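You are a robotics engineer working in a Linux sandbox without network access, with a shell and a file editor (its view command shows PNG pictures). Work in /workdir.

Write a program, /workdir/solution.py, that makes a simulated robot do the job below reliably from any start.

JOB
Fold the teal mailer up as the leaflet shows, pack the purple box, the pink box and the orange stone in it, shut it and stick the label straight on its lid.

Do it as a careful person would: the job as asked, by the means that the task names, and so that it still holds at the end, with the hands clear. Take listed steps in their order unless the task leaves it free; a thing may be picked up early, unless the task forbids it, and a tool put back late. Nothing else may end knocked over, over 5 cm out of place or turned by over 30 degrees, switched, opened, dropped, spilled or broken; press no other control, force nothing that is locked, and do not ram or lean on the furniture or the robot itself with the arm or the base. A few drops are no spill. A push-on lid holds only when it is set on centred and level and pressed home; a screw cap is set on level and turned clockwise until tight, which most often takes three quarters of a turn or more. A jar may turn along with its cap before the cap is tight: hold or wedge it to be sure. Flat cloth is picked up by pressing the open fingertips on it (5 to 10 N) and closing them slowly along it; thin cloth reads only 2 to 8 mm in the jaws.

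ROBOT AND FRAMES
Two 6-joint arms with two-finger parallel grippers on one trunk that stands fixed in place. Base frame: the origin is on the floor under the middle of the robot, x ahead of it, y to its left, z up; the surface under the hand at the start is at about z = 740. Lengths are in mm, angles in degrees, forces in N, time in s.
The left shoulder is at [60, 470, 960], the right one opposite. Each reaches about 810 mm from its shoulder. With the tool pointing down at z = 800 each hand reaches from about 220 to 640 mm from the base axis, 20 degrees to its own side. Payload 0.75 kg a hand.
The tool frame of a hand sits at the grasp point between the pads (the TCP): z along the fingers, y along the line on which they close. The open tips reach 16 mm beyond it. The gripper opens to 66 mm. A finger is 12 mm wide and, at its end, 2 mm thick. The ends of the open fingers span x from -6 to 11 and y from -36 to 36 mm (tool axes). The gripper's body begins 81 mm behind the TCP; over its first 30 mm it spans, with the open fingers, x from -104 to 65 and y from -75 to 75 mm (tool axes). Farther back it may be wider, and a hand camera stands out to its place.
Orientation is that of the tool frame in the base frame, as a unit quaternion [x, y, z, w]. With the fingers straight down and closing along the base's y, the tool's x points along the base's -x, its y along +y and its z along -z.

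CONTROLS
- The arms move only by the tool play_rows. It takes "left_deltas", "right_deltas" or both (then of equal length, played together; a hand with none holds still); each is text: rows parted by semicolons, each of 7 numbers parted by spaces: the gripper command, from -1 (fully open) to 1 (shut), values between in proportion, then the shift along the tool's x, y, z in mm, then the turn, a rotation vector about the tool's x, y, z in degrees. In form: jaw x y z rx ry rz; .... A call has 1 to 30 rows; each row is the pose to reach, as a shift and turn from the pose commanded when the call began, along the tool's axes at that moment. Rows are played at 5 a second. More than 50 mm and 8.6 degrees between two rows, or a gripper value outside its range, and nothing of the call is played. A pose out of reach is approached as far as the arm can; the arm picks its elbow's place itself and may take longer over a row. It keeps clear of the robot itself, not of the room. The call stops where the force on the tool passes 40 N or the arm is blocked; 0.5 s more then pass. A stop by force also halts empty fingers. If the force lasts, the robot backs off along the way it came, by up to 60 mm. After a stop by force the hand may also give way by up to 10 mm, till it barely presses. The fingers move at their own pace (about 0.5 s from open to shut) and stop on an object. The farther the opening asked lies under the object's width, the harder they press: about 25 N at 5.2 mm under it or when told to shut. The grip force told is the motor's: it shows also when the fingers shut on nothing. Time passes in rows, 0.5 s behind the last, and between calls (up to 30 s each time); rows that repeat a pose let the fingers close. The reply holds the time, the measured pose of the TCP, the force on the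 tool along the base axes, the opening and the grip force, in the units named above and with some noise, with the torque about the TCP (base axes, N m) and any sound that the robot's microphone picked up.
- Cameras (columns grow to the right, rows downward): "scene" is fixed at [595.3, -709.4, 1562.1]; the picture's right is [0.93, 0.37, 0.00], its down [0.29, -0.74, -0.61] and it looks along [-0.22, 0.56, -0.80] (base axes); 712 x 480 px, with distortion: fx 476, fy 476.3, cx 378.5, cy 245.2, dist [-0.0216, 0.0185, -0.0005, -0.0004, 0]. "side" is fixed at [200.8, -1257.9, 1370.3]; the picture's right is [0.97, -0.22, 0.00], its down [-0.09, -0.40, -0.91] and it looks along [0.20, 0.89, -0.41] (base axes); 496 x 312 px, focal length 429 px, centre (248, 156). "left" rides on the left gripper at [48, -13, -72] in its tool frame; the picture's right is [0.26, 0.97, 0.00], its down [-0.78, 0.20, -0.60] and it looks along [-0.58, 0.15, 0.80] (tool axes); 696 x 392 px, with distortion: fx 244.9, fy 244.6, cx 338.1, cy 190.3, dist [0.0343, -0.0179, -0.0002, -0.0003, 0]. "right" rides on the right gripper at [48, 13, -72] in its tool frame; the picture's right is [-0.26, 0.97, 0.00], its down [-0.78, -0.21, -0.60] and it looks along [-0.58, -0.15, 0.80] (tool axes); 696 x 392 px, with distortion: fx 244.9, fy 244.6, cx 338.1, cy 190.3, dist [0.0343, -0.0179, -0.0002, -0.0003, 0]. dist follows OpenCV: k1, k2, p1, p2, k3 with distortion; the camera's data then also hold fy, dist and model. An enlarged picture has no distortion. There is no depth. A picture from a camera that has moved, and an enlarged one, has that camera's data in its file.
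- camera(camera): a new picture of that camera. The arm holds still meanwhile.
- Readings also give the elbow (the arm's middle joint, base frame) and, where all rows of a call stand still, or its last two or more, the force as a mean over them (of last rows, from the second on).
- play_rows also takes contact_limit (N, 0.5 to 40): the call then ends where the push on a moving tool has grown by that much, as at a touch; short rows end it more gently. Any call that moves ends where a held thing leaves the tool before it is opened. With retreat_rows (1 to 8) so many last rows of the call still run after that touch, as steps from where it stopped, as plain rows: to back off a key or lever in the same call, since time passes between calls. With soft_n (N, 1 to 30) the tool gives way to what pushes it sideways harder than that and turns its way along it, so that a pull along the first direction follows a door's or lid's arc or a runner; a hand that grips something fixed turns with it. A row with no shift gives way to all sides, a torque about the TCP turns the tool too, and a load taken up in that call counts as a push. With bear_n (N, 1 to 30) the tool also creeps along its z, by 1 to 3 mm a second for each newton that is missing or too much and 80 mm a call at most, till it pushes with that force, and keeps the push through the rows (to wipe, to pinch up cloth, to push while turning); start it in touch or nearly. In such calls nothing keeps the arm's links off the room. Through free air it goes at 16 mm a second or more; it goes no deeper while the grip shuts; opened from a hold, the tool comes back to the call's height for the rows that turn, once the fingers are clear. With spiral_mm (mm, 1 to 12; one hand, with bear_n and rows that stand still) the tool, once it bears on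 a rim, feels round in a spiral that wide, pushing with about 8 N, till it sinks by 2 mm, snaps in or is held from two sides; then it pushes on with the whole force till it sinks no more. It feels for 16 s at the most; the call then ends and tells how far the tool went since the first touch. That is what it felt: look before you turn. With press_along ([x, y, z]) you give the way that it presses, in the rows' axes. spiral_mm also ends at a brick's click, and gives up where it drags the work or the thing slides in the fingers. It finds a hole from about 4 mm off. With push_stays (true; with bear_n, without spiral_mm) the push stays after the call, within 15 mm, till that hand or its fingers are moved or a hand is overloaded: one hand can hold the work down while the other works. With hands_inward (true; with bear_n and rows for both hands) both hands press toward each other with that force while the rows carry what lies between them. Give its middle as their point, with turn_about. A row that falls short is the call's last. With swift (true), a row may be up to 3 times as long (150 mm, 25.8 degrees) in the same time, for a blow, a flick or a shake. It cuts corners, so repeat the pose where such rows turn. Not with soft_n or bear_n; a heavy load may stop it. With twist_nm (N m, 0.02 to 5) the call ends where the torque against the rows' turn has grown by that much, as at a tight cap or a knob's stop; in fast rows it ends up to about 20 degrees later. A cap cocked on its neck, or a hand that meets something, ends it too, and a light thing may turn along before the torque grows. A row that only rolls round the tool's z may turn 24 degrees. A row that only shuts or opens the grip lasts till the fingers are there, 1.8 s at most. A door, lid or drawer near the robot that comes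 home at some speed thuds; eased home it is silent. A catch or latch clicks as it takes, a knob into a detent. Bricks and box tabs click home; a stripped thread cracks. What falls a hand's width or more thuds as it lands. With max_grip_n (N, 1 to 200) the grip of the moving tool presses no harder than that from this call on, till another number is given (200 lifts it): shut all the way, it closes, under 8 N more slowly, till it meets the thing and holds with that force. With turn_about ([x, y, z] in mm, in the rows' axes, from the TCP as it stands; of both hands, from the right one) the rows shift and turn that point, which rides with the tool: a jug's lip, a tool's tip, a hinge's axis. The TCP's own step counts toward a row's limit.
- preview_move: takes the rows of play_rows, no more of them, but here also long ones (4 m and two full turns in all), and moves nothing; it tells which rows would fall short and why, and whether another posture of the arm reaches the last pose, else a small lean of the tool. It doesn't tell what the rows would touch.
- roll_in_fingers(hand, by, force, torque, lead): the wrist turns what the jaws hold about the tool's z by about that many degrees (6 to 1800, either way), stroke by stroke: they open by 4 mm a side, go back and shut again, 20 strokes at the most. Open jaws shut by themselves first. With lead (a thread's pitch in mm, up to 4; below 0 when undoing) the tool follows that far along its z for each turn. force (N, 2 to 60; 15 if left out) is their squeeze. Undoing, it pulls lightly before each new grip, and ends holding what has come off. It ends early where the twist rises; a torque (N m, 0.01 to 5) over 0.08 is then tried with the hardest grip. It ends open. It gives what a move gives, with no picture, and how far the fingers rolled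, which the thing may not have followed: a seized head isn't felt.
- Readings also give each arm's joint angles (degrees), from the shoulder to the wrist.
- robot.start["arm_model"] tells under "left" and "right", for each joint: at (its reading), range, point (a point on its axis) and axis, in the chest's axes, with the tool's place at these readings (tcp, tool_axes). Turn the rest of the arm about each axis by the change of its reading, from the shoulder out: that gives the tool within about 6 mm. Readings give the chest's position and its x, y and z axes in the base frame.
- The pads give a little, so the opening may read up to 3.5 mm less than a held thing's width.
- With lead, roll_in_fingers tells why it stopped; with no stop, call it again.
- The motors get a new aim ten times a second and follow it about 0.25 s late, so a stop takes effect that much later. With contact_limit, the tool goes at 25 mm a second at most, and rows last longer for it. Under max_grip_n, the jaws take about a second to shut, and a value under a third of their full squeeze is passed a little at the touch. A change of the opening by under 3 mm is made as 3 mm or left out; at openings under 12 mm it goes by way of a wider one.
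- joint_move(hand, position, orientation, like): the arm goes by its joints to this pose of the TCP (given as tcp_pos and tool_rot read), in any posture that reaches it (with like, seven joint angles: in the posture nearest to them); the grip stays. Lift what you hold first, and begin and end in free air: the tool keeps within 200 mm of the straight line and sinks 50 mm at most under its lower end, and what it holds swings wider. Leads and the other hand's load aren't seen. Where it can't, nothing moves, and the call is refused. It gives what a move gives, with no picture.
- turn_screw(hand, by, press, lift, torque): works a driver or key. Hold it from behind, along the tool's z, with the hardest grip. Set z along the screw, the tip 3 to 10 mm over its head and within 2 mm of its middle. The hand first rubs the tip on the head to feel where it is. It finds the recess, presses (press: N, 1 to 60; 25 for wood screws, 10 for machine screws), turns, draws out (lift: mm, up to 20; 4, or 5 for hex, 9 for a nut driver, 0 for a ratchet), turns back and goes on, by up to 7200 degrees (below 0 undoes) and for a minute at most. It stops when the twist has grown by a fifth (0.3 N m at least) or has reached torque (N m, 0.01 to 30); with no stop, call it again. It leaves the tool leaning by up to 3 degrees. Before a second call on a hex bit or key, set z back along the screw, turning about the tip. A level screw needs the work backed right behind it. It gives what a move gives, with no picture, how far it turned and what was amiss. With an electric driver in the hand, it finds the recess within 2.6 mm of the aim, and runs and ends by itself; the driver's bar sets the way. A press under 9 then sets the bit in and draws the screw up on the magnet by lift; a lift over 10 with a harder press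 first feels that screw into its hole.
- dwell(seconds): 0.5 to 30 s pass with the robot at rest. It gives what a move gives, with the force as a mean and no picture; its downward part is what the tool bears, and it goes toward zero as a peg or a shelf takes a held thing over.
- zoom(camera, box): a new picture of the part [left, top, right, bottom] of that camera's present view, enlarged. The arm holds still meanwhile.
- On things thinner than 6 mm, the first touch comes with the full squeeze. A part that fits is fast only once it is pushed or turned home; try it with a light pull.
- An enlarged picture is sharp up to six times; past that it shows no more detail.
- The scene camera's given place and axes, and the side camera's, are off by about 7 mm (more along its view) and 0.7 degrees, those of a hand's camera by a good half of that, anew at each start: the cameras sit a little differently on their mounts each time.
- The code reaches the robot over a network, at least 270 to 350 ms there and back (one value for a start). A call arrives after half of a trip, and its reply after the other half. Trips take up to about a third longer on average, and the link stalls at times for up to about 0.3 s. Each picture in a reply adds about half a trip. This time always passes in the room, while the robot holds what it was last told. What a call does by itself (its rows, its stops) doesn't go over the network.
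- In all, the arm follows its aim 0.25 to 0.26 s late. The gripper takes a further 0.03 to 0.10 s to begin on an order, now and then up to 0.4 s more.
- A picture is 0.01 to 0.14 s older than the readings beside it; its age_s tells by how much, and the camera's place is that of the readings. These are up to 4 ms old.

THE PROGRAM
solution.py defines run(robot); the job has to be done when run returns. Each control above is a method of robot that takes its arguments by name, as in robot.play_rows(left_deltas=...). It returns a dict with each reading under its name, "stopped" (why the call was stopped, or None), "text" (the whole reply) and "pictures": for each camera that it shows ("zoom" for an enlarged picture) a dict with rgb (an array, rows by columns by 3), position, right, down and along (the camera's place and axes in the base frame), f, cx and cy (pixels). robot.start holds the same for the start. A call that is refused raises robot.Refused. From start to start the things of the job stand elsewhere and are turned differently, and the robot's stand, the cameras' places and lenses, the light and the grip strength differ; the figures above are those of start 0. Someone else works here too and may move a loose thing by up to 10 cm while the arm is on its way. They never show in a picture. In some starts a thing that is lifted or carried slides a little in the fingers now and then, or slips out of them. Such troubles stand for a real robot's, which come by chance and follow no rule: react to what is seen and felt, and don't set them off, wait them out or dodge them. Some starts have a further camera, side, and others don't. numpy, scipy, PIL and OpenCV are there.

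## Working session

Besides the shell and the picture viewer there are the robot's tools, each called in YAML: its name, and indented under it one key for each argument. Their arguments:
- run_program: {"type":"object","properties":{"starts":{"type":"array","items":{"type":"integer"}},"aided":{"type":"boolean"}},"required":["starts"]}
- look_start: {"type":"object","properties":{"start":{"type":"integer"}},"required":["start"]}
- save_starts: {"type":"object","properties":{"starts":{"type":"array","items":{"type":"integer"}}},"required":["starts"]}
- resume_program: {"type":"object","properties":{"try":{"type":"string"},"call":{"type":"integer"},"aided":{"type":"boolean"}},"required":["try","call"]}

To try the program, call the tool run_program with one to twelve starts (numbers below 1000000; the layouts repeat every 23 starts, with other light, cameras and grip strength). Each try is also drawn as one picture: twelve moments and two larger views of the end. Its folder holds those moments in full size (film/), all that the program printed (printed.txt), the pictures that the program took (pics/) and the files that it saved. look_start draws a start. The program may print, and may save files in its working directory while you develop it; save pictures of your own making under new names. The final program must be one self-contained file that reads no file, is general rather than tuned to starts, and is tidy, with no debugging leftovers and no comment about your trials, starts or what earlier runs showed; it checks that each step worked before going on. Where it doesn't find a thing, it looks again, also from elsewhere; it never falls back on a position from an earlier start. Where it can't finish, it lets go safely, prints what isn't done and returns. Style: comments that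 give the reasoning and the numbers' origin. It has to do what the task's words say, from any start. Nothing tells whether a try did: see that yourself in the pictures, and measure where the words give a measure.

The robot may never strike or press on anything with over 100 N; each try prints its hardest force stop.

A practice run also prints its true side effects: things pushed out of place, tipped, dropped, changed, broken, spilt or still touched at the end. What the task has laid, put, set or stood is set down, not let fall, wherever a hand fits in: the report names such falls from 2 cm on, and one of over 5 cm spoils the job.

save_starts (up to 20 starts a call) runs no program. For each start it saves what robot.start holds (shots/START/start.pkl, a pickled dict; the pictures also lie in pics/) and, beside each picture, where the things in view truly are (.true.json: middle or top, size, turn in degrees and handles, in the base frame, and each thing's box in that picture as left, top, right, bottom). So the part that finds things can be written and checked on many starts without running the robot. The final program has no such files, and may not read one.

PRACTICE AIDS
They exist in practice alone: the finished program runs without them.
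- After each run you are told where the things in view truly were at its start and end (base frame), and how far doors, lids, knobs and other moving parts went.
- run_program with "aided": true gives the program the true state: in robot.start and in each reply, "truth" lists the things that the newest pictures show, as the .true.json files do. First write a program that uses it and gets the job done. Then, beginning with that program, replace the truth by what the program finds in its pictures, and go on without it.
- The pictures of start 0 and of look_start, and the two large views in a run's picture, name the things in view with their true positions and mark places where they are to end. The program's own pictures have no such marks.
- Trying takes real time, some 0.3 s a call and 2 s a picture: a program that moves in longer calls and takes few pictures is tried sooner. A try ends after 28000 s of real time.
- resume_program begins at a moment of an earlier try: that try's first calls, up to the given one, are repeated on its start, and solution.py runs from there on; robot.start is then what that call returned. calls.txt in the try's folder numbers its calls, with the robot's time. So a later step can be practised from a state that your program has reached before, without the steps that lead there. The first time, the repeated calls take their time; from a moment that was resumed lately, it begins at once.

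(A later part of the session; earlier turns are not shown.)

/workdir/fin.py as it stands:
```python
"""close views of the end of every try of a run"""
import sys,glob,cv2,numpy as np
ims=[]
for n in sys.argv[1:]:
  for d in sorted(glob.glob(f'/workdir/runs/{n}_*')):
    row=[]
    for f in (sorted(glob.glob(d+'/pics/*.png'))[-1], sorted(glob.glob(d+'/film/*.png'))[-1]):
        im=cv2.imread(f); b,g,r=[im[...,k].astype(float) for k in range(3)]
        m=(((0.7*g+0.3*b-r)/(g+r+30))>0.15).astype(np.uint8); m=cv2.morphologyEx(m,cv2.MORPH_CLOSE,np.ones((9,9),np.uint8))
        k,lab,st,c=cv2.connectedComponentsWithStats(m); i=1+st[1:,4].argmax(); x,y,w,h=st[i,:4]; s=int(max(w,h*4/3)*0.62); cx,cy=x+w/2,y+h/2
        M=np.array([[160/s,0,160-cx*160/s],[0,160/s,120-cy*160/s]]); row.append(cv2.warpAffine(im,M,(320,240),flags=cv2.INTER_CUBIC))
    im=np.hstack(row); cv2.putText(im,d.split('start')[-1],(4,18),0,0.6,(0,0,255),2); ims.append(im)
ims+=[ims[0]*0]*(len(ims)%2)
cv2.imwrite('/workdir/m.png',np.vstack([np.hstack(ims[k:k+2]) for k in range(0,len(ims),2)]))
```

run_program:
  starts: [114,115,116,117,118,119]
  aided: false

```text
start 114: the program ran to its end; ended at 1591 s after 572 calls; force stops 0; side effects: none; picture: runs/159_start114/film.png
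truly, at the start (base frame, mm): teal mailer middle [352.0, -22.0, 741.0], turned -92.0 degrees; purple box middle [481.0, 242.0, 748.0], turned -166.0 degrees; teal mailer inside top [356.0, -22.0, 743.0], turned -92.0 degrees; pink box middle [259.0, -388.0, 748.0], turned -93.0 degrees; orange stone middle [404.0, -512.0, 749.0], turned -100.0 degrees; label middle [342.0, -363.0, 815.0], turned -90.0 degrees; teal mailer front wall middle [271.0, -20.0, 741.0], turned to -0.0 degrees (shut 90.0, open 0.0); label feeder middle [379.0, -364.0, 777.0], turned -90.0 degrees; teal mailer left front ear middle [275.0, 93.0, 741.0], turned to -0.0 degrees (shut 90.0, open 0.0); teal mailer right front ear middle [269.0, -133.0, 741.0], turned to -0.0 degrees (shut 90.0, open 0.0); teal mailer left outer wall middle [355.0, 100.0, 741.0], turned to -0.0 degrees (shut 90.0, open 0.0); teal mailer right outer wall middle [349.0, -145.0, 741.0], turned to -0.0 degrees (shut 90.0, open 0.0); teal mailer back wall middle [434.0, -24.0, 741.0], turned to -0.0 degrees (shut 90.0, open 0.0); teal mailer left wall top middle [356.0, 133.0, 741.0], turned to 0.0 degrees (shut 90.0, open 0.0); teal mailer right wall top middle [348.0, -177.0, 741.0], turned to 0.0 degrees (shut 90.0, open 0.0); teal mailer left back ear middle [435.0, 89.0, 741.0], turned to 0.0 degrees (shut 90.0, open 0.0)
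truly, at the end (base frame, mm): teal mailer middle [390.0, -1.0, 741.0], turned -90.0 degrees; purple box middle [397.0, -7.0, 751.0], turned 90.0 degrees; teal mailer inside top [394.0, -1.0, 743.0], turned -90.0 degrees; pink box middle [397.0, -37.0, 767.0], turned 0.0 degrees; orange stone middle [393.0, 29.0, 768.0], turned -91.0 degrees; label middle [389.0, -21.0, 799.0], turned -91.0 degrees; label feeder middle [379.0, -364.0, 777.0], turned -90.0 degrees; teal mailer left wall top middle [390.0, 90.0, 799.0], turned to 91.0 degrees (shut 90.0, open 0.0); teal mailer right wall top middle [390.0, -91.0, 800.0], turned to 90.1 degrees (shut 90.0, open 0.0); teal mailer left front ear middle [360.0, 89.0, 769.0], turned to 89.4 degrees (shut 90.0, open 0.0); teal mailer right front ear middle [360.0, -91.0, 769.0], turned to 89.4 degrees (shut 90.0, open 0.0); teal mailer left outer wall middle [390.0, 93.0, 771.0], turned to 89.5 degrees (shut 90.0, open 0.0); teal mailer right outer wall middle [390.0, -94.0, 771.0], turned to 89.5 degrees (shut 90.0, open 0.0); mailer leaflet middle [655.0, -336.0, 873.0], turned -91.0 degrees; teal mailer left inner wall middle [390.0, 86.0, 771.0], turned to 88.3 degrees (shut 90.0, open 0.0); teal mailer left lid wing middle [391.0, 82.0, 776.0], turned to 88.9 degrees (shut 90.0, open 0.0)
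truly, parts that move: teal mailer front wall turns from 90 (shut) to 0 (open) degrees: -0 at the start, -0 to 135.7 on the way, 89.3 at the end; teal mailer left front ear turns from 90 (shut) to 0 (open) degrees: -0 at the start, -1.7 to 172 on the way, 89.4 at the end; teal mailer right front ear turns from 90 (shut) to 0 (open) degrees: -0 at the start, -1.7 to 164.9 on the way, 89.4 at the end; teal mailer left outer wall turns from 90 (shut) to 0 (open) degrees: -0 at the start, -0 to 90.4 on the way, 89.5 at the end; teal mailer right outer wall turns from 90 (shut) to 0 (open) degrees: -0 at the start, -0 to 90.4 on the way, 89.5 at the end; teal mailer back wall turns from 90 (shut) to 0 (open) degrees: -0 at the start, -0.1 to 92.6 on the way, 91.1 at the end; teal mailer left wall top turns from 90 (shut) to 0 (open) degrees: 0 at the start, -0.6 to 98.9 on the way, 91 at the end; teal mailer right wall top turns from 90 (shut) to 0 (open) degrees: 0 at the start, 0 to 98.5 on the way, 90.1 at the end
While packing the orange stone: the orange stone is not in the jaws.
The mailer is folded, packed, shut and labelled.

start 115: the program ran to its end; ended at 1509 s after 551 calls; force stops 0; side effects: none; picture: runs/159_start115/film.png
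truly, at the start (base frame, mm): teal mailer middle [381.0, 49.0, 741.0], turned -97.0 degrees; purple box middle [580.0, 199.0, 748.0], turned 20.0 degrees; teal mailer inside top [385.0, 48.0, 743.0], turned -97.0 degrees; pink box middle [355.0, -234.0, 748.0], turned 34.0 degrees; orange stone middle [581.0, -182.0, 749.0], turned 150.0 degrees; label middle [453.0, -355.0, 815.0], turned -90.0 degrees; teal mailer right inner wall middle [357.0, -136.0, 741.0], turned to 0.0 degrees (shut 90.0, open 0.0); teal mailer right wall top middle [361.0, -105.0, 741.0], turned to 0.0 degrees (shut 90.0, open 0.0); teal mailer front wall middle [301.0, 59.0, 741.0], turned to -0.0 degrees (shut 90.0, open 0.0); teal mailer left front ear middle [316.0, 171.0, 741.0], turned to -0.0 degrees (shut 90.0, open 0.0); teal mailer right outer wall middle [365.0, -73.0, 741.0], turned to -0.0 degrees (shut 90.0, open 0.0); teal mailer left outer wall middle [397.0, 170.0, 741.0], turned to -0.0 degrees (shut 90.0, open 0.0); teal mailer right back ear middle [446.0, -73.0, 741.0], turned to 0.0 degrees (shut 90.0, open 0.0); teal mailer left wall top middle [401.0, 202.0, 741.0], turned to 0.0 degrees (shut 90.0, open 0.0); label feeder middle [490.0, -355.0, 777.0], turned -90.0 degrees; teal mailer back wall middle [462.0, 38.0, 741.0], turned to -0.0 degrees (shut 90.0, open 0.0)
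truly, at the end (base frame, mm): teal mailer middle [386.0, 6.0, 741.0], turned -92.0 degrees; purple box middle [394.0, -6.0, 751.0], turned -90.0 degrees; teal mailer inside top [390.0, 6.0, 743.0], turned -92.0 degrees; pink box middle [394.0, -34.0, 767.0], turned 178.0 degrees; orange stone middle [393.0, 32.0, 768.0], turned 88.0 degrees; label middle [384.0, -15.0, 799.0], turned -92.0 degrees; label feeder middle [490.0, -355.0, 777.0], turned -90.0 degrees; teal mailer right wall top middle [384.0, -84.0, 800.0], turned to 88.9 degrees (shut 90.0, open 0.0); teal mailer left wall top middle [389.0, 96.0, 800.0], turned to 90.3 degrees (shut 90.0, open 0.0); teal mailer left front ear middle [359.0, 97.0, 769.0], turned to 89.4 degrees (shut 90.0, open 0.0); teal mailer right front ear middle [354.0, -83.0, 769.0], turned to 89.4 degrees (shut 90.0, open 0.0); teal mailer right outer wall middle [384.0, -87.0, 771.0], turned to 89.5 degrees (shut 90.0, open 0.0); teal mailer left outer wall middle [389.0, 100.0, 771.0], turned to 89.5 degrees (shut 90.0, open 0.0); teal mailer right inner wall middle [384.0, -80.0, 771.0], turned to 90.4 degrees (shut 90.0, open 0.0); teal mailer left inner wall middle [389.0, 92.0, 771.0], turned to 89.0 degrees (shut 90.0, open 0.0); teal mailer right lid wing middle [385.0, -76.0, 776.0], turned to 88.9 degrees (shut 90.0, open 0.0)
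truly, parts that move: teal mailer right inner wall turns from 90 (shut) to 0 (open) degrees: 0 at the start, 0 to 106.4 on the way, 90.4 at the end; teal mailer right wall top turns from 90 (shut) to 0 (open) degrees: 0 at the start, 0 to 98.5 on the way, 88.9 at the end; teal mailer front wall turns from 90 (shut) to 0 (open) degrees: -0 at the start, -0 to 132.4 on the way, 89.3 at the end; teal mailer left front ear turns from 90 (shut) to 0 (open) degrees: -0 at the start, -0 to 171.8 on the way, 89.4 at the end; teal mailer right outer wall turns from 90 (shut) to 0 (open) degrees: -0 at the start, -0 to 90.4 on the way, 89.5 at the end; teal mailer left outer wall turns from 90 (shut) to 0 (open) degrees: -0 at the start, -0 to 90.4 on the way, 89.5 at the end; teal mailer right back ear turns from 90 (shut) to 0 (open) degrees: 0 at the start, 0 to 167 on the way, 89.5 at the end; teal mailer left wall top turns from 90 (shut) to 0 (open) degrees: 0 at the start, -0.4 to 99 on the way, 90.3 at the end
The mailer is folded, packed, shut and labelled.

start 116: the program ran to its end; ended at 1724 s after 634 calls; force stops 0; side effects: none; picture: runs/159_start116/film.png
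truly, at the start (base frame, mm): teal mailer middle [351.0, 30.0, 741.0], turned -58.0 degrees; purple box middle [395.0, 362.0, 748.0], turned -48.0 degrees; teal mailer inside top [354.0, 32.0, 743.0], turned -58.0 degrees; pink box middle [281.0, -380.0, 748.0], turned -35.0 degrees; orange stone middle [314.0, -218.0, 749.0], turned 92.0 degrees; label middle [472.0, -249.0, 815.0], turned -108.0 degrees; label feeder middle [507.0, -260.0, 777.0], turned -108.0 degrees; teal mailer back wall middle [421.0, 73.0, 741.0], turned to -0.0 degrees (shut 90.0, open 0.0); teal mailer front wall middle [282.0, -12.0, 741.0], turned to -0.0 degrees (shut 90.0, open 0.0); teal mailer left outer wall middle [287.0, 135.0, 741.0], turned to -0.0 degrees (shut 90.0, open 0.0); teal mailer left back ear middle [360.0, 168.0, 741.0], turned to 0.0 degrees (shut 90.0, open 0.0); teal mailer left front ear middle [224.0, 84.0, 741.0], turned to -0.0 degrees (shut 90.0, open 0.0); teal mailer left wall top middle [270.0, 162.0, 741.0], turned to 0.0 degrees (shut 90.0, open 0.0); teal mailer right outer wall middle [415.0, -74.0, 741.0], turned to -0.0 degrees (shut 90.0, open 0.0); teal mailer lid middle [489.0, 115.0, 741.0], turned to -0.0 degrees (shut 90.0, open 0.0); teal mailer right back ear middle [478.0, -24.0, 741.0], turned to 0.0 degrees (shut 90.0, open 0.0)
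truly, at the end (base frame, mm): teal mailer middle [383.0, 26.0, 741.0], turned -90.0 degrees; purple box middle [389.0, 21.0, 751.0], turned -90.0 degrees; teal mailer inside top [387.0, 26.0, 743.0], turned -90.0 degrees; pink box middle [390.0, -9.0, 767.0], turned 179.0 degrees; orange stone middle [391.0, 56.0, 768.0], turned 90.0 degrees; label middle [380.0, 6.0, 799.0], turned -90.0 degrees; label feeder middle [507.0, -260.0, 777.0], turned -108.0 degrees; teal mailer left wall top middle [383.0, 116.0, 800.0], turned to 88.2 degrees (shut 90.0, open 0.0); teal mailer left front ear middle [353.0, 116.0, 769.0], turned to 89.4 degrees (shut 90.0, open 0.0); teal mailer left outer wall middle [383.0, 119.0, 771.0], turned to 89.5 degrees (shut 90.0, open 0.0); teal mailer left inner wall middle [383.0, 112.0, 771.0], turned to 91.1 degrees (shut 90.0, open 0.0); teal mailer left lid wing middle [384.0, 108.0, 776.0], turned to 89.0 degrees (shut 90.0, open 0.0); teal mailer left back ear middle [412.0, 116.0, 769.0], turned to 89.5 degrees (shut 90.0, open 0.0); teal mailer right wall top middle [382.0, -64.0, 800.0], turned to 89.9 degrees (shut 90.0, open 0.0); teal mailer right front ear middle [353.0, -64.0, 769.0], turned to 89.4 degrees (shut 90.0, open 0.0); teal mailer right outer wall middle [382.0, -68.0, 771.0], turned to 89.5 degrees (shut 90.0, open 0.0)
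truly, parts that move: teal mailer back wall turns from 90 (shut) to 0 (open) degrees: -0 at the start, -0.1 to 92.6 on the way, 91.1 at the end; teal mailer front wall turns from 90 (shut) to 0 (open) degrees: -0 at the start, -0 to 140.7 on the way, 89.3 at the end; teal mailer left outer wall turns from 90 (shut) to 0 (open) degrees: -0 at the start, -0 to 90.4 on the way, 89.5 at the end; teal mailer left back ear turns from 90 (shut) to 0 (open) degrees: 0 at the start, 0 to 172 on the way, 89.5 at the end; teal mailer left front ear turns from 90 (shut) to 0 (open) degrees: -0 at the start, -10 to 169.5 on the way, 89.4 at the end; teal mailer left wall top turns from 90 (shut) to 0 (open) degrees: 0 at the start, -0.3 to 98.9 on the way, 88.2 at the end; teal mailer right outer wall turns from 90 (shut) to 0 (open) degrees: -0 at the start, -0.2 to 90.4 on the way, 89.5 at the end; teal mailer lid turns from 90 (shut) to 0 (open) degrees: -0 at the start, -2.4 to 91.5 on the way, 91.5 at the end
While folding the front: the right arm stopped short: stopped in row 4 (right hand): the held thing left the tool; the commanded pose is now the measured one.
While folding the front: the front has not stayed up.
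While packing the purple box: the purple box is not in the jaws.
The mailer is folded, packed, shut and labelled.

start 117: the program ran to its end; ended at 1619 s after 577 calls; force stops 0; side effects: none; picture: runs/159_start117/film.png
truly, at the start (base frame, mm): teal mailer middle [399.0, 59.0, 741.0], turned -20.0 degrees; purple box middle [297.0, 378.0, 748.0], turned 162.0 degrees; teal mailer inside top [400.0, 63.0, 743.0], turned -20.0 degrees; pink box middle [260.0, -95.0, 748.0], turned 17.0 degrees; orange stone middle [294.0, -320.0, 749.0], turned 62.0 degrees; label middle [442.0, -296.0, 815.0], turned -88.0 degrees; teal mailer left outer wall middle [284.0, 102.0, 741.0], turned to -0.0 degrees (shut 90.0, open 0.0); teal mailer left back ear middle [320.0, 174.0, 741.0], turned to 0.0 degrees (shut 90.0, open 0.0); teal mailer left wall top middle [253.0, 113.0, 741.0], turned to 0.0 degrees (shut 90.0, open 0.0); teal mailer back wall middle [427.0, 136.0, 741.0], turned to -0.0 degrees (shut 90.0, open 0.0); teal mailer left inner wall middle [224.0, 124.0, 741.0], turned to 0.0 degrees (shut 90.0, open 0.0); teal mailer left front ear middle [265.0, 23.0, 741.0], turned to -0.0 degrees (shut 90.0, open 0.0); teal mailer left lid wing middle [358.0, 247.0, 741.0], turned to 0.0 degrees (shut 90.0, open 0.0); teal mailer front wall middle [371.0, -17.0, 741.0], turned to -0.0 degrees (shut 90.0, open 0.0); teal mailer lid middle [454.0, 211.0, 741.0], turned to -0.0 degrees (shut 90.0, open 0.0); teal mailer right back ear middle [532.0, 96.0, 741.0], turned to 0.0 degrees (shut 90.0, open 0.0)
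truly, at the end (base frame, mm): teal mailer middle [377.0, -3.0, 741.0], turned -91.0 degrees; purple box middle [384.0, -1.0, 751.0], turned -92.0 degrees; teal mailer inside top [381.0, -3.0, 743.0], turned -91.0 degrees; pink box middle [383.0, -39.0, 767.0], turned 178.0 degrees; orange stone middle [386.0, 25.0, 768.0], turned -92.0 degrees; label middle [377.0, -22.0, 799.0], turned -93.0 degrees; label feeder middle [476.0, -296.0, 777.0], turned -87.0 degrees; teal mailer left wall top middle [379.0, 88.0, 800.0], turned to 90.3 degrees (shut 90.0, open 0.0); teal mailer right wall top middle [375.0, -93.0, 800.0], turned to 89.4 degrees (shut 90.0, open 0.0); teal mailer left front ear middle [349.0, 88.0, 769.0], turned to 89.4 degrees (shut 90.0, open 0.0); teal mailer left outer wall middle [379.0, 91.0, 771.0], turned to 89.5 degrees (shut 90.0, open 0.0); teal mailer right front ear middle [346.0, -92.0, 769.0], turned to 89.4 degrees (shut 90.0, open 0.0); teal mailer right outer wall middle [375.0, -96.0, 771.0], turned to 89.5 degrees (shut 90.0, open 0.0); teal mailer left inner wall middle [379.0, 84.0, 771.0], turned to 89.0 degrees (shut 90.0, open 0.0); teal mailer left lid wing middle [380.0, 79.0, 776.0], turned to 89.7 degrees (shut 90.0, open 0.0); teal mailer right inner wall middle [376.0, -89.0, 771.0], turned to 89.8 degrees (shut 90.0, open 0.0)
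truly, parts that move: teal mailer left outer wall turns from 90 (shut) to 0 (open) degrees: -0 at the start, -0 to 90.4 on the way, 89.5 at the end; teal mailer left back ear turns from 90 (shut) to 0 (open) degrees: 0 at the start, 0 to 172 on the way, 89.5 at the end; teal mailer left wall top turns from 90 (shut) to 0 (open) degrees: 0 at the start, -1.3 to 98.4 on the way, 90.3 at the end; teal mailer back wall turns from 90 (shut) to 0 (open) degrees: -0 at the start, -0.2 to 92.6 on the way, 91.1 at the end; teal mailer left inner wall turns from 90 (shut) to 0 (open) degrees: 0 at the start, -1.2 to 109 on the way, 89 at the end; teal mailer left front ear turns from 90 (shut) to 0 (open) degrees: -0 at the start, -1.5 to 170.4 on the way, 89.4 at the end; teal mailer left lid wing turns from 90 (shut) to 0 (open) degrees: 0 at the start, 0 to 171.8 on the way, 89.7 at the end; teal mailer front wall turns from 90 (shut) to 0 (open) degrees: -0 at the start, -0 to 135.7 on the way, 89.3 at the end
The mailer is folded, packed, shut and labelled.

start 118: the program ran to its end; ended at 1583 s after 571 calls; force stops 0; side effects: none; picture: runs/159_start118/film.png
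truly, at the start (base frame, mm): teal mailer middle [376.0, 25.0, 741.0], turned -98.0 degrees; purple box middle [508.0, 326.0, 748.0], turned 2.0 degrees; teal mailer inside top [380.0, 25.0, 743.0], turned -98.0 degrees; pink box middle [448.0, -295.0, 748.0], turned 95.0 degrees; orange stone middle [545.0, -173.0, 749.0], turned -21.0 degrees; label middle [529.0, -357.0, 815.0], turned -110.0 degrees; label feeder middle [564.0, -370.0, 777.0], turned -110.0 degrees; teal mailer left front ear middle [312.0, 148.0, 741.0], turned to -0.0 degrees (shut 90.0, open 0.0); teal mailer left outer wall middle [393.0, 147.0, 741.0], turned to -0.0 degrees (shut 90.0, open 0.0); teal mailer front wall middle [296.0, 37.0, 741.0], turned to -0.0 degrees (shut 90.0, open 0.0); teal mailer left wall top middle [397.0, 179.0, 741.0], turned to 0.0 degrees (shut 90.0, open 0.0); teal mailer left inner wall middle [402.0, 210.0, 741.0], turned to 0.0 degrees (shut 90.0, open 0.0); teal mailer left back ear middle [471.0, 126.0, 741.0], turned to 0.0 degrees (shut 90.0, open 0.0); teal mailer right inner wall middle [351.0, -159.0, 741.0], turned to 0.0 degrees (shut 90.0, open 0.0); teal mailer back wall middle [457.0, 14.0, 741.0], turned to -0.0 degrees (shut 90.0, open 0.0); teal mailer right wall top middle [355.0, -128.0, 741.0], turned to 0.0 degrees (shut 90.0, open 0.0)
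truly, at the end (base frame, mm): teal mailer middle [388.0, 3.0, 741.0], turned -90.0 degrees; purple box middle [396.0, -5.0, 751.0], turned -90.0 degrees; teal mailer inside top [392.0, 3.0, 743.0], turned -90.0 degrees; pink box middle [395.0, -34.0, 767.0], turned 180.0 degrees; orange stone middle [395.0, 32.0, 768.0], turned -89.0 degrees; label middle [386.0, -16.0, 799.0], turned -90.0 degrees; label feeder middle [564.0, -370.0, 777.0], turned -110.0 degrees; teal mailer left wall top middle [387.0, 93.0, 800.0], turned to 89.5 degrees (shut 90.0, open 0.0); teal mailer right wall top middle [388.0, -87.0, 800.0], turned to 90.2 degrees (shut 90.0, open 0.0); teal mailer left front ear middle [357.0, 93.0, 769.0], turned to 89.4 degrees (shut 90.0, open 0.0); teal mailer left outer wall middle [387.0, 97.0, 771.0], turned to 89.5 degrees (shut 90.0, open 0.0); teal mailer right front ear middle [358.0, -87.0, 769.0], turned to 89.4 degrees (shut 90.0, open 0.0); teal mailer right outer wall middle [388.0, -90.0, 771.0], turned to 89.5 degrees (shut 90.0, open 0.0); teal mailer left inner wall middle [387.0, 90.0, 771.0], turned to 89.8 degrees (shut 90.0, open 0.0); teal mailer left lid wing middle [388.0, 85.0, 776.0], turned to 90.0 degrees (shut 90.0, open 0.0); teal mailer right inner wall middle [388.0, -83.0, 771.0], turned to 89.1 degrees (shut 90.0, open 0.0)
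truly, parts that move: teal mailer left front ear turns from 90 (shut) to 0 (open) degrees: -0 at the start, -0 to 172 on the way, 89.4 at the end; teal mailer left outer wall turns from 90 (shut) to 0 (open) degrees: -0 at the start, -0 to 90.4 on the way, 89.5 at the end; teal mailer front wall turns from 90 (shut) to 0 (open) degrees: -0 at the start, -0 to 131.3 on the way, 89.3 at the end; teal mailer left wall top turns from 90 (shut) to 0 (open) degrees: 0 at the start, -1.5 to 98.6 on the way, 89.5 at the end; teal mailer left inner wall turns from 90 (shut) to 0 (open) degrees: 0 at the start, -1.4 to 109.3 on the way, 89.8 at the end; teal mailer left back ear turns from 90 (shut) to 0 (open) degrees: 0 at the start, 0 to 168.6 on the way, 89.5 at the end; teal mailer right inner wall turns from 90 (shut) to 0 (open) degrees: 0 at the start, 0 to 109.7 on the way, 89.1 at the end; teal mailer back wall turns from 90 (shut) to 0 (open) degrees: -0 at the start, -0.1 to 92.6 on the way, 91.1 at the end
The mailer is folded, packed, shut and labelled.

start 119: the program ran to its end; ended at 1650 s after 584 calls; force stops 0; side effects: none; picture: runs/159_start119/film.png
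truly, at the start (base frame, mm): teal mailer middle [301.0, -17.0, 741.0], turned -107.0 degrees; purple box middle [244.0, 231.0, 748.0], turned 1.0 degrees; teal mailer inside top [305.0, -18.0, 743.0], turned -107.0 degrees; pink box middle [230.0, -417.0, 748.0], turned 86.0 degrees; orange stone middle [429.0, -262.0, 749.0], turned 146.0 degrees; label middle [331.0, -420.0, 815.0], turned -68.0 degrees; teal mailer front wall middle [224.0, 6.0, 741.0], turned to -0.0 degrees (shut 90.0, open 0.0); teal mailer back wall middle [380.0, -41.0, 741.0], turned to -0.0 degrees (shut 90.0, open 0.0); teal mailer right outer wall middle [266.0, -134.0, 741.0], turned to -0.0 degrees (shut 90.0, open 0.0); teal mailer right front ear middle [192.0, -102.0, 741.0], turned to -0.0 degrees (shut 90.0, open 0.0); teal mailer left outer wall middle [337.0, 100.0, 741.0], turned to -0.0 degrees (shut 90.0, open 0.0); teal mailer right back ear middle [345.0, -149.0, 741.0], turned to 0.0 degrees (shut 90.0, open 0.0); teal mailer left front ear middle [258.0, 114.0, 741.0], turned to -0.0 degrees (shut 90.0, open 0.0); teal mailer right wall top middle [256.0, -165.0, 741.0], turned to 0.0 degrees (shut 90.0, open 0.0); teal mailer left back ear middle [411.0, 67.0, 741.0], turned to 0.0 degrees (shut 90.0, open 0.0); teal mailer left wall top middle [347.0, 131.0, 741.0], turned to 0.0 degrees (shut 90.0, open 0.0)
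truly, at the end (base frame, mm): teal mailer middle [382.0, 5.0, 741.0], turned -89.0 degrees; purple box middle [389.0, -2.0, 751.0], turned 92.0 degrees; teal mailer inside top [386.0, 5.0, 743.0], turned -89.0 degrees; pink box middle [389.0, -31.0, 767.0], turned -180.0 degrees; orange stone middle [390.0, 33.0, 768.0], turned -88.0 degrees; label middle [381.0, -15.0, 799.0], turned -88.0 degrees; label feeder middle [366.0, -406.0, 777.0], turned -68.0 degrees; mailer leaflet middle [601.0, -383.0, 873.0], turned -89.0 degrees; teal mailer left wall top middle [380.0, 95.0, 800.0], turned to 87.9 degrees (shut 90.0, open 0.0); teal mailer right wall top middle [384.0, -85.0, 800.0], turned to 88.8 degrees (shut 90.0, open 0.0); teal mailer left front ear middle [350.0, 94.0, 769.0], turned to 89.4 degrees (shut 90.0, open 0.0); teal mailer left outer wall middle [380.0, 99.0, 771.0], turned to 89.5 degrees (shut 90.0, open 0.0); teal mailer left inner wall middle [380.0, 91.0, 771.0], turned to 91.4 degrees (shut 90.0, open 0.0); teal mailer left lid wing middle [381.0, 87.0, 776.0], turned to 88.9 degrees (shut 90.0, open 0.0); teal mailer right front ear middle [354.0, -86.0, 769.0], turned to 89.4 degrees (shut 90.0, open 0.0); teal mailer right outer wall middle [384.0, -88.0, 771.0], turned to 89.5 degrees (shut 90.0, open 0.0)
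truly, parts that move: teal mailer front wall turns from 90 (shut) to 0 (open) degrees: -0 at the start, -0.7 to 134.5 on the way, 89.3 at the end; teal mailer back wall turns from 90 (shut) to 0 (open) degrees: -0 at the start, -10.6 to 92.6 on the way, 91.1 at the end; teal mailer right outer wall turns from 90 (shut) to 0 (open) degrees: -0 at the start, -0 to 90.4 on the way, 89.5 at the end; teal mailer right front ear turns from 90 (shut) to 0 (open) degrees: -0 at the start, -1 to 166.8 on the way, 89.4 at the end; teal mailer left outer wall turns from 90 (shut) to 0 (open) degrees: -0 at the start, -0 to 90.4 on the way, 89.5 at the end; teal mailer right back ear turns from 90 (shut) to 0 (open) degrees: 0 at the start, 0 to 169.6 on the way, 89.5 at the end; teal mailer left front ear turns from 90 (shut) to 0 (open) degrees: -0 at the start, -1 to 169.1 on the way, 89.4 at the end; teal mailer right wall top turns from 90 (shut) to 0 (open) degrees: 0 at the start, 0 to 99 on the way, 88.8 at the end
The mailer is folded, packed, shut and labelled.
```

```bash
cd /workdir && python3 fin.py 159 && for s in 114 115 116 117 118 119; do echo == $s; cat runs/159_start$s/printed.txt; done
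```

```text
== 114
While packing the orange stone: the orange stone is not in the jaws.
The mailer is folded, packed, shut and labelled.
== 115
The mailer is folded, packed, shut and labelled.
== 116
While folding the front: the right arm stopped short: stopped in row 4 (right hand): the held thing left the tool; the commanded pose is now the measured one.
While folding the front: the front has not stayed up.
While packing the purple box: the purple box is not in the jaws.
The mailer is folded, packed, shut and labelled.
== 117
The mailer is folded, packed, shut and labelled.
== 118
The mailer is folded, packed, shut and labelled.
== 119
The mailer is folded, packed, shut and labelled.
```

View /workdir/m.png

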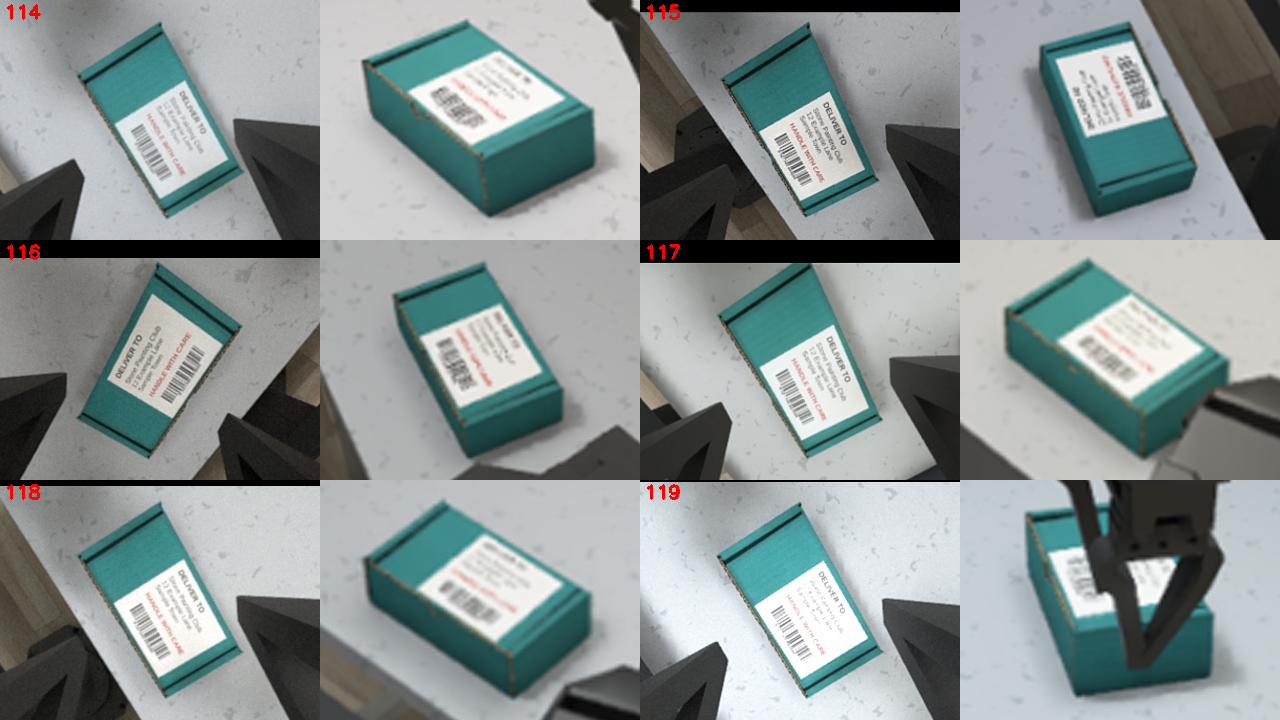

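```bash
cd /workdir && grep -nE "open\(|imread|imwrite|pickle|np\.load|np\.save|truth|import |TODO|debug|DEBUG" solution.py | head -20; echo ---; grep -niE "\b(start [0-9]+|trial|earlier run|runs? [0-9]+|practice|layout)" solution.py | head; echo ---; python3 -m pyflakes solution.py 2>/dev/null | head; sed -n 1,60p solution.py
```

```text
15:import itertools
16:import re
17:from functools import partial
19:import cv2
20:import numpy as np
21:from scipy.optimize import differential_evolution, least_squares
22:from scipy.spatial import ConvexHull
23:from scipy.spatial.transform import Rotation
---
---
"""Fold the teal mailer, pack the three goods in it, shut it and stick the label on its lid.

The arms are soft, and their readings are some degrees off. So the program first calibrates both arms on the flat
blank, and from then on works in true fingertip poses and looks with the hand cameras alone.

Card springs back by almost half of a bend. Each crease is therefore bent beforehand, while there is room, so far
that its panel stays where it is needed. Then one hand holds both walls upright while the other rolls a side.

Every step lists many ways of holding the hands and takes the one that the arms reach best, clear of all else; if none
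is good, the mailer is first slid to a better place. Every step is checked in pictures or by the jaws' opening, and
tried again from a fresh look if it has not worked.

Lengths are in mm, angles in degrees, forces in N.
"""
import itertools
import re
from functools import partial

import cv2
import numpy as np
from scipy.optimize import differential_evolution, least_squares
from scipy.spatial import ConvexHull
from scipy.spatial.transform import Rotation

TABLE = 740.0
SIDES = ("left", "right")
UP = np.array([0.0, 0.0, 1.0])
SHUT, OPEN = 1.0, -1.0


class Trouble(Exception):
    """A step has not worked."""


# ---------------------------------------------------------------- geometry

def vec(*v):
    return np.array(v, float)


def unit(v):
    v = np.asarray(v, float)
    return v / (np.linalg.norm(v) + 1e-12)


def cross(a, b):
    return np.array([a[1] * b[2] - a[2] * b[1], a[2] * b[0] - a[0] * b[2], a[0] * b[1] - a[1] * b[0]])


def sind(a):
    return np.sin(np.radians(a))


def cosd(a):
    return np.cos(np.radians(a))


def wrap(a, period=360.0):
    return (a + period / 2) % period - period / 2
```

run_program:
  starts: [120,121,122,123,124,125,126,127,128,129,130]
  aided: false

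```text
start 120: the program ran to its end; ended at 1949 s after 678 calls; force stops 0; side effects: none; picture: runs/160_start120/film.png
truly, at the start (base frame, mm): teal mailer middle [394.0, -1.0, 741.0], turned 12.0 degrees; purple box middle [337.0, 313.0, 748.0], turned 18.0 degrees; teal mailer inside top [393.0, 3.0, 743.0], turned 12.0 degrees; pink box middle [319.0, -443.0, 748.0], turned 3.0 degrees; orange stone middle [356.0, -308.0, 749.0], turned -178.0 degrees; label middle [438.0, -372.0, 815.0], turned -74.0 degrees; teal mailer back wall middle [376.0, 79.0, 741.0], turned to -0.0 degrees (shut 90.0, open 0.0); teal mailer left back ear middle [266.0, 53.0, 741.0], turned to 0.0 degrees (shut 90.0, open 0.0); teal mailer lid middle [359.0, 157.0, 741.0], turned to -0.0 degrees (shut 90.0, open 0.0); teal mailer left outer wall middle [274.0, -27.0, 741.0], turned to -0.0 degrees (shut 90.0, open 0.0); teal mailer left lid wing middle [258.0, 135.0, 741.0], turned to 0.0 degrees (shut 90.0, open 0.0); teal mailer left wall top middle [242.0, -34.0, 741.0], turned to -0.0 degrees (shut 90.0, open 0.0); teal mailer right back ear middle [486.0, 102.0, 741.0], turned to 0.0 degrees (shut 90.0, open 0.0); teal mailer front wall middle [411.0, -80.0, 741.0], turned to -0.0 degrees (shut 90.0, open 0.0); teal mailer right lid wing middle [459.0, 180.0, 741.0], turned to 0.0 degrees (shut 90.0, open 0.0); teal mailer left front ear middle [301.0, -103.0, 741.0], turned to -0.0 degrees (shut 90.0, open 0.0)
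truly, at the end (base frame, mm): teal mailer middle [407.0, 0.0, 742.0], turned -98.0 degrees; purple box middle [412.0, -8.0, 751.0], turned -96.0 degrees; teal mailer inside top [411.0, 0.0, 743.0], turned -98.0 degrees; pink box middle [406.0, -40.0, 767.0], turned 172.0 degrees; orange stone middle [412.0, 25.0, 768.0], turned -99.0 degrees; label middle [438.0, -372.0, 815.0], turned -74.0 degrees; label feeder middle [473.0, -362.0, 777.0], turned -74.0 degrees; teal mailer right lid wing middle [393.0, -80.0, 812.0], turned to 90.3 degrees (shut 90.0, open 0.0); teal mailer right wall top middle [395.0, -89.0, 800.0], turned to 89.4 degrees (shut 90.0, open 0.0); teal mailer left lid wing middle [415.0, 82.0, 812.0], turned to 90.1 degrees (shut 90.0, open 0.0); teal mailer left wall top middle [419.0, 90.0, 799.0], turned to 94.9 degrees (shut 90.0, open 0.0); teal mailer right outer wall middle [395.0, -92.0, 771.0], turned to 89.5 degrees (shut 90.0, open 0.0); teal mailer right front ear middle [366.0, -85.0, 769.0], turned to 89.5 degrees (shut 90.0, open 0.0); teal mailer left front ear middle [390.0, 94.0, 769.0], turned to 89.5 degrees (shut 90.0, open 0.0); teal mailer right inner wall middle [395.0, -85.0, 771.0], turned to 89.9 degrees (shut 90.0, open 0.0); mailer leaflet middle [666.0, -364.0, 873.0], turned -89.0 degrees
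truly, parts that move: teal mailer back wall turns from 90 (shut) to 0 (open) degrees: -0 at the start, -0.1 to 92.6 on the way, 91.2 at the end; teal mailer left back ear turns from 90 (shut) to 0 (open) degrees: 0 at the start, 0 to 172 on the way, 89.5 at the end; teal mailer lid turns from 90 (shut) to 0 (open) degrees: -0 at the start, -2.3 to 86.7 on the way, 53.2 at the end; teal mailer left outer wall turns from 90 (shut) to 0 (open) degrees: -0 at the start, -0 to 90.4 on the way, 89.5 at the end; teal mailer left lid wing turns from 90 (shut) to 0 (open) degrees: 0 at the start, 0 to 172 on the way, 90.1 at the end; teal mailer left wall top turns from 90 (shut) to 0 (open) degrees: -0 at the start, -2.1 to 98.9 on the way, 94.9 at the end; teal mailer right back ear turns from 90 (shut) to 0 (open) degrees: 0 at the start, 0 to 172 on the way, 89.5 at the end; teal mailer front wall turns from 90 (shut) to 0 (open) degrees: -0 at the start, -0 to 137 on the way, 90.7 at the end
While shutting the lid: the lid has not stayed shut.
While shutting the lid: the lid has not stayed shut.
While shutting the lid: the lid has not stayed shut.
While shutting the lid: the lid has not stayed shut.
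While shutting the lid: the lid has not stayed shut.
While shutting the lid: the lid has not stayed shut.
While shutting the lid: the lid has not stayed shut.
While shutting the lid: the lid has not stayed shut.
Not done: shutting the lid; laying the label on the lid; pressing the label on.

start 121: the program ran to its end; ended at 1684 s after 599 calls; force stops 0; side effects: none; picture: runs/160_start121/film.png
truly, at the start (base frame, mm): teal mailer middle [424.0, 191.0, 741.0], turned -52.0 degrees; purple box middle [380.0, 442.0, 748.0], turned -11.0 degrees; teal mailer inside top [427.0, 194.0, 743.0], turned -52.0 degrees; pink box middle [350.0, -108.0, 748.0], turned -104.0 degrees; orange stone middle [436.0, -104.0, 749.0], turned -16.0 degrees; label middle [427.0, -298.0, 815.0], turned -99.0 degrees; teal mailer left front ear middle [291.0, 230.0, 741.0], turned to -0.0 degrees (shut 90.0, open 0.0); teal mailer front wall middle [360.0, 141.0, 741.0], turned to -0.0 degrees (shut 90.0, open 0.0); teal mailer right front ear middle [431.0, 53.0, 741.0], turned to -0.0 degrees (shut 90.0, open 0.0); teal mailer left outer wall middle [348.0, 287.0, 741.0], turned to -0.0 degrees (shut 90.0, open 0.0); teal mailer left wall top middle [328.0, 313.0, 741.0], turned to 0.0 degrees (shut 90.0, open 0.0); teal mailer left inner wall middle [308.0, 337.0, 741.0], turned to 0.0 degrees (shut 90.0, open 0.0); teal mailer left back ear middle [416.0, 329.0, 741.0], turned to 0.0 degrees (shut 90.0, open 0.0); teal mailer back wall middle [488.0, 242.0, 741.0], turned to -0.0 degrees (shut 90.0, open 0.0); teal mailer right outer wall middle [500.0, 95.0, 741.0], turned to -0.0 degrees (shut 90.0, open 0.0); teal mailer right wall top middle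 [520.0, 70.0, 741.0], turned to 0.0 degrees (shut 90.0, open 0.0)
truly, at the end (base frame, mm): teal mailer middle [381.0, -1.0, 741.0], turned -88.0 degrees; purple box middle [390.0, -4.0, 751.0], turned -90.0 degrees; teal mailer inside top [385.0, -1.0, 743.0], turned -88.0 degrees; pink box middle [388.0, -39.0, 767.0], turned -179.0 degrees; orange stone middle [388.0, 27.0, 768.0], turned -87.0 degrees; label middle [379.0, -21.0, 799.0], turned -89.0 degrees; label feeder middle [464.0, -304.0, 777.0], turned -99.0 degrees; teal mailer right wall top middle [384.0, -92.0, 800.0], turned to 87.8 degrees (shut 90.0, open 0.0); teal mailer left wall top middle [379.0, 89.0, 799.0], turned to 90.8 degrees (shut 90.0, open 0.0); teal mailer right front ear middle [354.0, -92.0, 769.0], turned to 89.4 degrees (shut 90.0, open 0.0); teal mailer right outer wall middle [384.0, -95.0, 771.0], turned to 89.5 degrees (shut 90.0, open 0.0); teal mailer left front ear middle [349.0, 88.0, 769.0], turned to 89.4 degrees (shut 90.0, open 0.0); teal mailer left outer wall middle [379.0, 92.0, 771.0], turned to 89.5 degrees (shut 90.0, open 0.0); teal mailer right inner wall middle [384.0, -88.0, 771.0], turned to 91.5 degrees (shut 90.0, open 0.0); teal mailer right lid wing middle [385.0, -84.0, 776.0], turned to 88.9 degrees (shut 90.0, open 0.0); teal mailer left inner wall middle [379.0, 85.0, 771.0], turned to 88.5 degrees (shut 90.0, open 0.0)
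truly, parts that move: teal mailer left front ear turns from 90 (shut) to 0 (open) degrees: -0 at the start, -0 to 171.2 on the way, 89.4 at the end; teal mailer front wall turns from 90 (shut) to 0 (open) degrees: -0 at the start, -0 to 128.6 on the way, 89.3 at the end; teal mailer right front ear turns from 90 (shut) to 0 (open) degrees: -0 at the start, -0 to 167.4 on the way, 89.4 at the end; teal mailer left outer wall turns from 90 (shut) to 0 (open) degrees: -0 at the start, -0 to 90.4 on the way, 89.5 at the end; teal mailer left wall top turns from 90 (shut) to 0 (open) degrees: 0 at the start, 0 to 98.9 on the way, 90.8 at the end; teal mailer left inner wall turns from 90 (shut) to 0 (open) degrees: 0 at the start, 0 to 110.6 on the way, 88.5 at the end; teal mailer left back ear turns from 90 (shut) to 0 (open) degrees: 0 at the start, 0 to 170.3 on the way, 89.5 at the end; teal mailer back wall turns from 90 (shut) to 0 (open) degrees: -0 at the start, -0.1 to 92.6 on the way, 91.1 at the end
The mailer is folded, packed, shut and labelled.

start 122: the program ran to its end; ended at 1699 s after 601 calls; force stops 0; side effects: none; picture: runs/160_start122/film.png
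truly, at the start (base frame, mm): teal mailer middle [303.0, 18.0, 741.0], turned -108.0 degrees; purple box middle [400.0, 328.0, 748.0], turned -10.0 degrees; teal mailer inside top [307.0, 16.0, 743.0], turned -108.0 degrees; pink box middle [293.0, -352.0, 748.0], turned -120.0 degrees; orange stone middle [288.0, -235.0, 749.0], turned 48.0 degrees; label middle [408.0, -267.0, 815.0], turned -109.0 degrees; label feeder middle [443.0, -280.0, 777.0], turned -109.0 degrees; teal mailer right lid wing middle [425.0, -130.0, 741.0], turned to 0.0 degrees (shut 90.0, open 0.0); teal mailer right back ear middle [345.0, -114.0, 741.0], turned to 0.0 degrees (shut 90.0, open 0.0); teal mailer right inner wall middle [246.0, -160.0, 741.0], turned to 0.0 degrees (shut 90.0, open 0.0); teal mailer right wall top middle [255.0, -130.0, 741.0], turned to 0.0 degrees (shut 90.0, open 0.0); mailer leaflet middle [653.0, -261.0, 873.0], turned -92.0 degrees; teal mailer front wall middle [226.0, 43.0, 741.0], turned to -0.0 degrees (shut 90.0, open 0.0); teal mailer right outer wall middle [265.0, -99.0, 741.0], turned to -0.0 degrees (shut 90.0, open 0.0); teal mailer left front ear middle [262.0, 150.0, 741.0], turned to -0.0 degrees (shut 90.0, open 0.0); teal mailer left outer wall middle [341.0, 134.0, 741.0], turned to -0.0 degrees (shut 90.0, open 0.0)
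truly, at the end (base frame, mm): teal mailer middle [376.0, 4.0, 741.0], turned -91.0 degrees; purple box middle [380.0, -5.0, 751.0], turned -92.0 degrees; teal mailer inside top [380.0, 4.0, 743.0], turned -91.0 degrees; pink box middle [379.0, -35.0, 767.0], turned -2.0 degrees; orange stone middle [381.0, 31.0, 768.0], turned -91.0 degrees; label middle [376.0, -17.0, 799.0], turned -91.0 degrees; label feeder middle [443.0, -279.0, 777.0], turned -109.0 degrees; teal mailer left wall top middle [377.0, 94.0, 799.0], turned to 93.8 degrees (shut 90.0, open 0.0); teal mailer right wall top middle [374.0, -86.0, 800.0], turned to 88.4 degrees (shut 90.0, open 0.0); teal mailer left front ear middle [347.0, 94.0, 769.0], turned to 89.5 degrees (shut 90.0, open 0.0); teal mailer left outer wall middle [377.0, 97.0, 771.0], turned to 89.5 degrees (shut 90.0, open 0.0); teal mailer left inner wall middle [377.0, 90.0, 771.0], turned to 85.4 degrees (shut 90.0, open 0.0); teal mailer left lid wing middle [378.0, 86.0, 776.0], turned to 89.4 degrees (shut 90.0, open 0.0); teal mailer right front ear middle [345.0, -86.0, 769.0], turned to 89.4 degrees (shut 90.0, open 0.0); teal mailer right outer wall middle [374.0, -90.0, 771.0], turned to 89.5 degrees (shut 90.0, open 0.0); teal mailer left back ear middle [406.0, 94.0, 769.0], turned to 89.5 degrees (shut 90.0, open 0.0)
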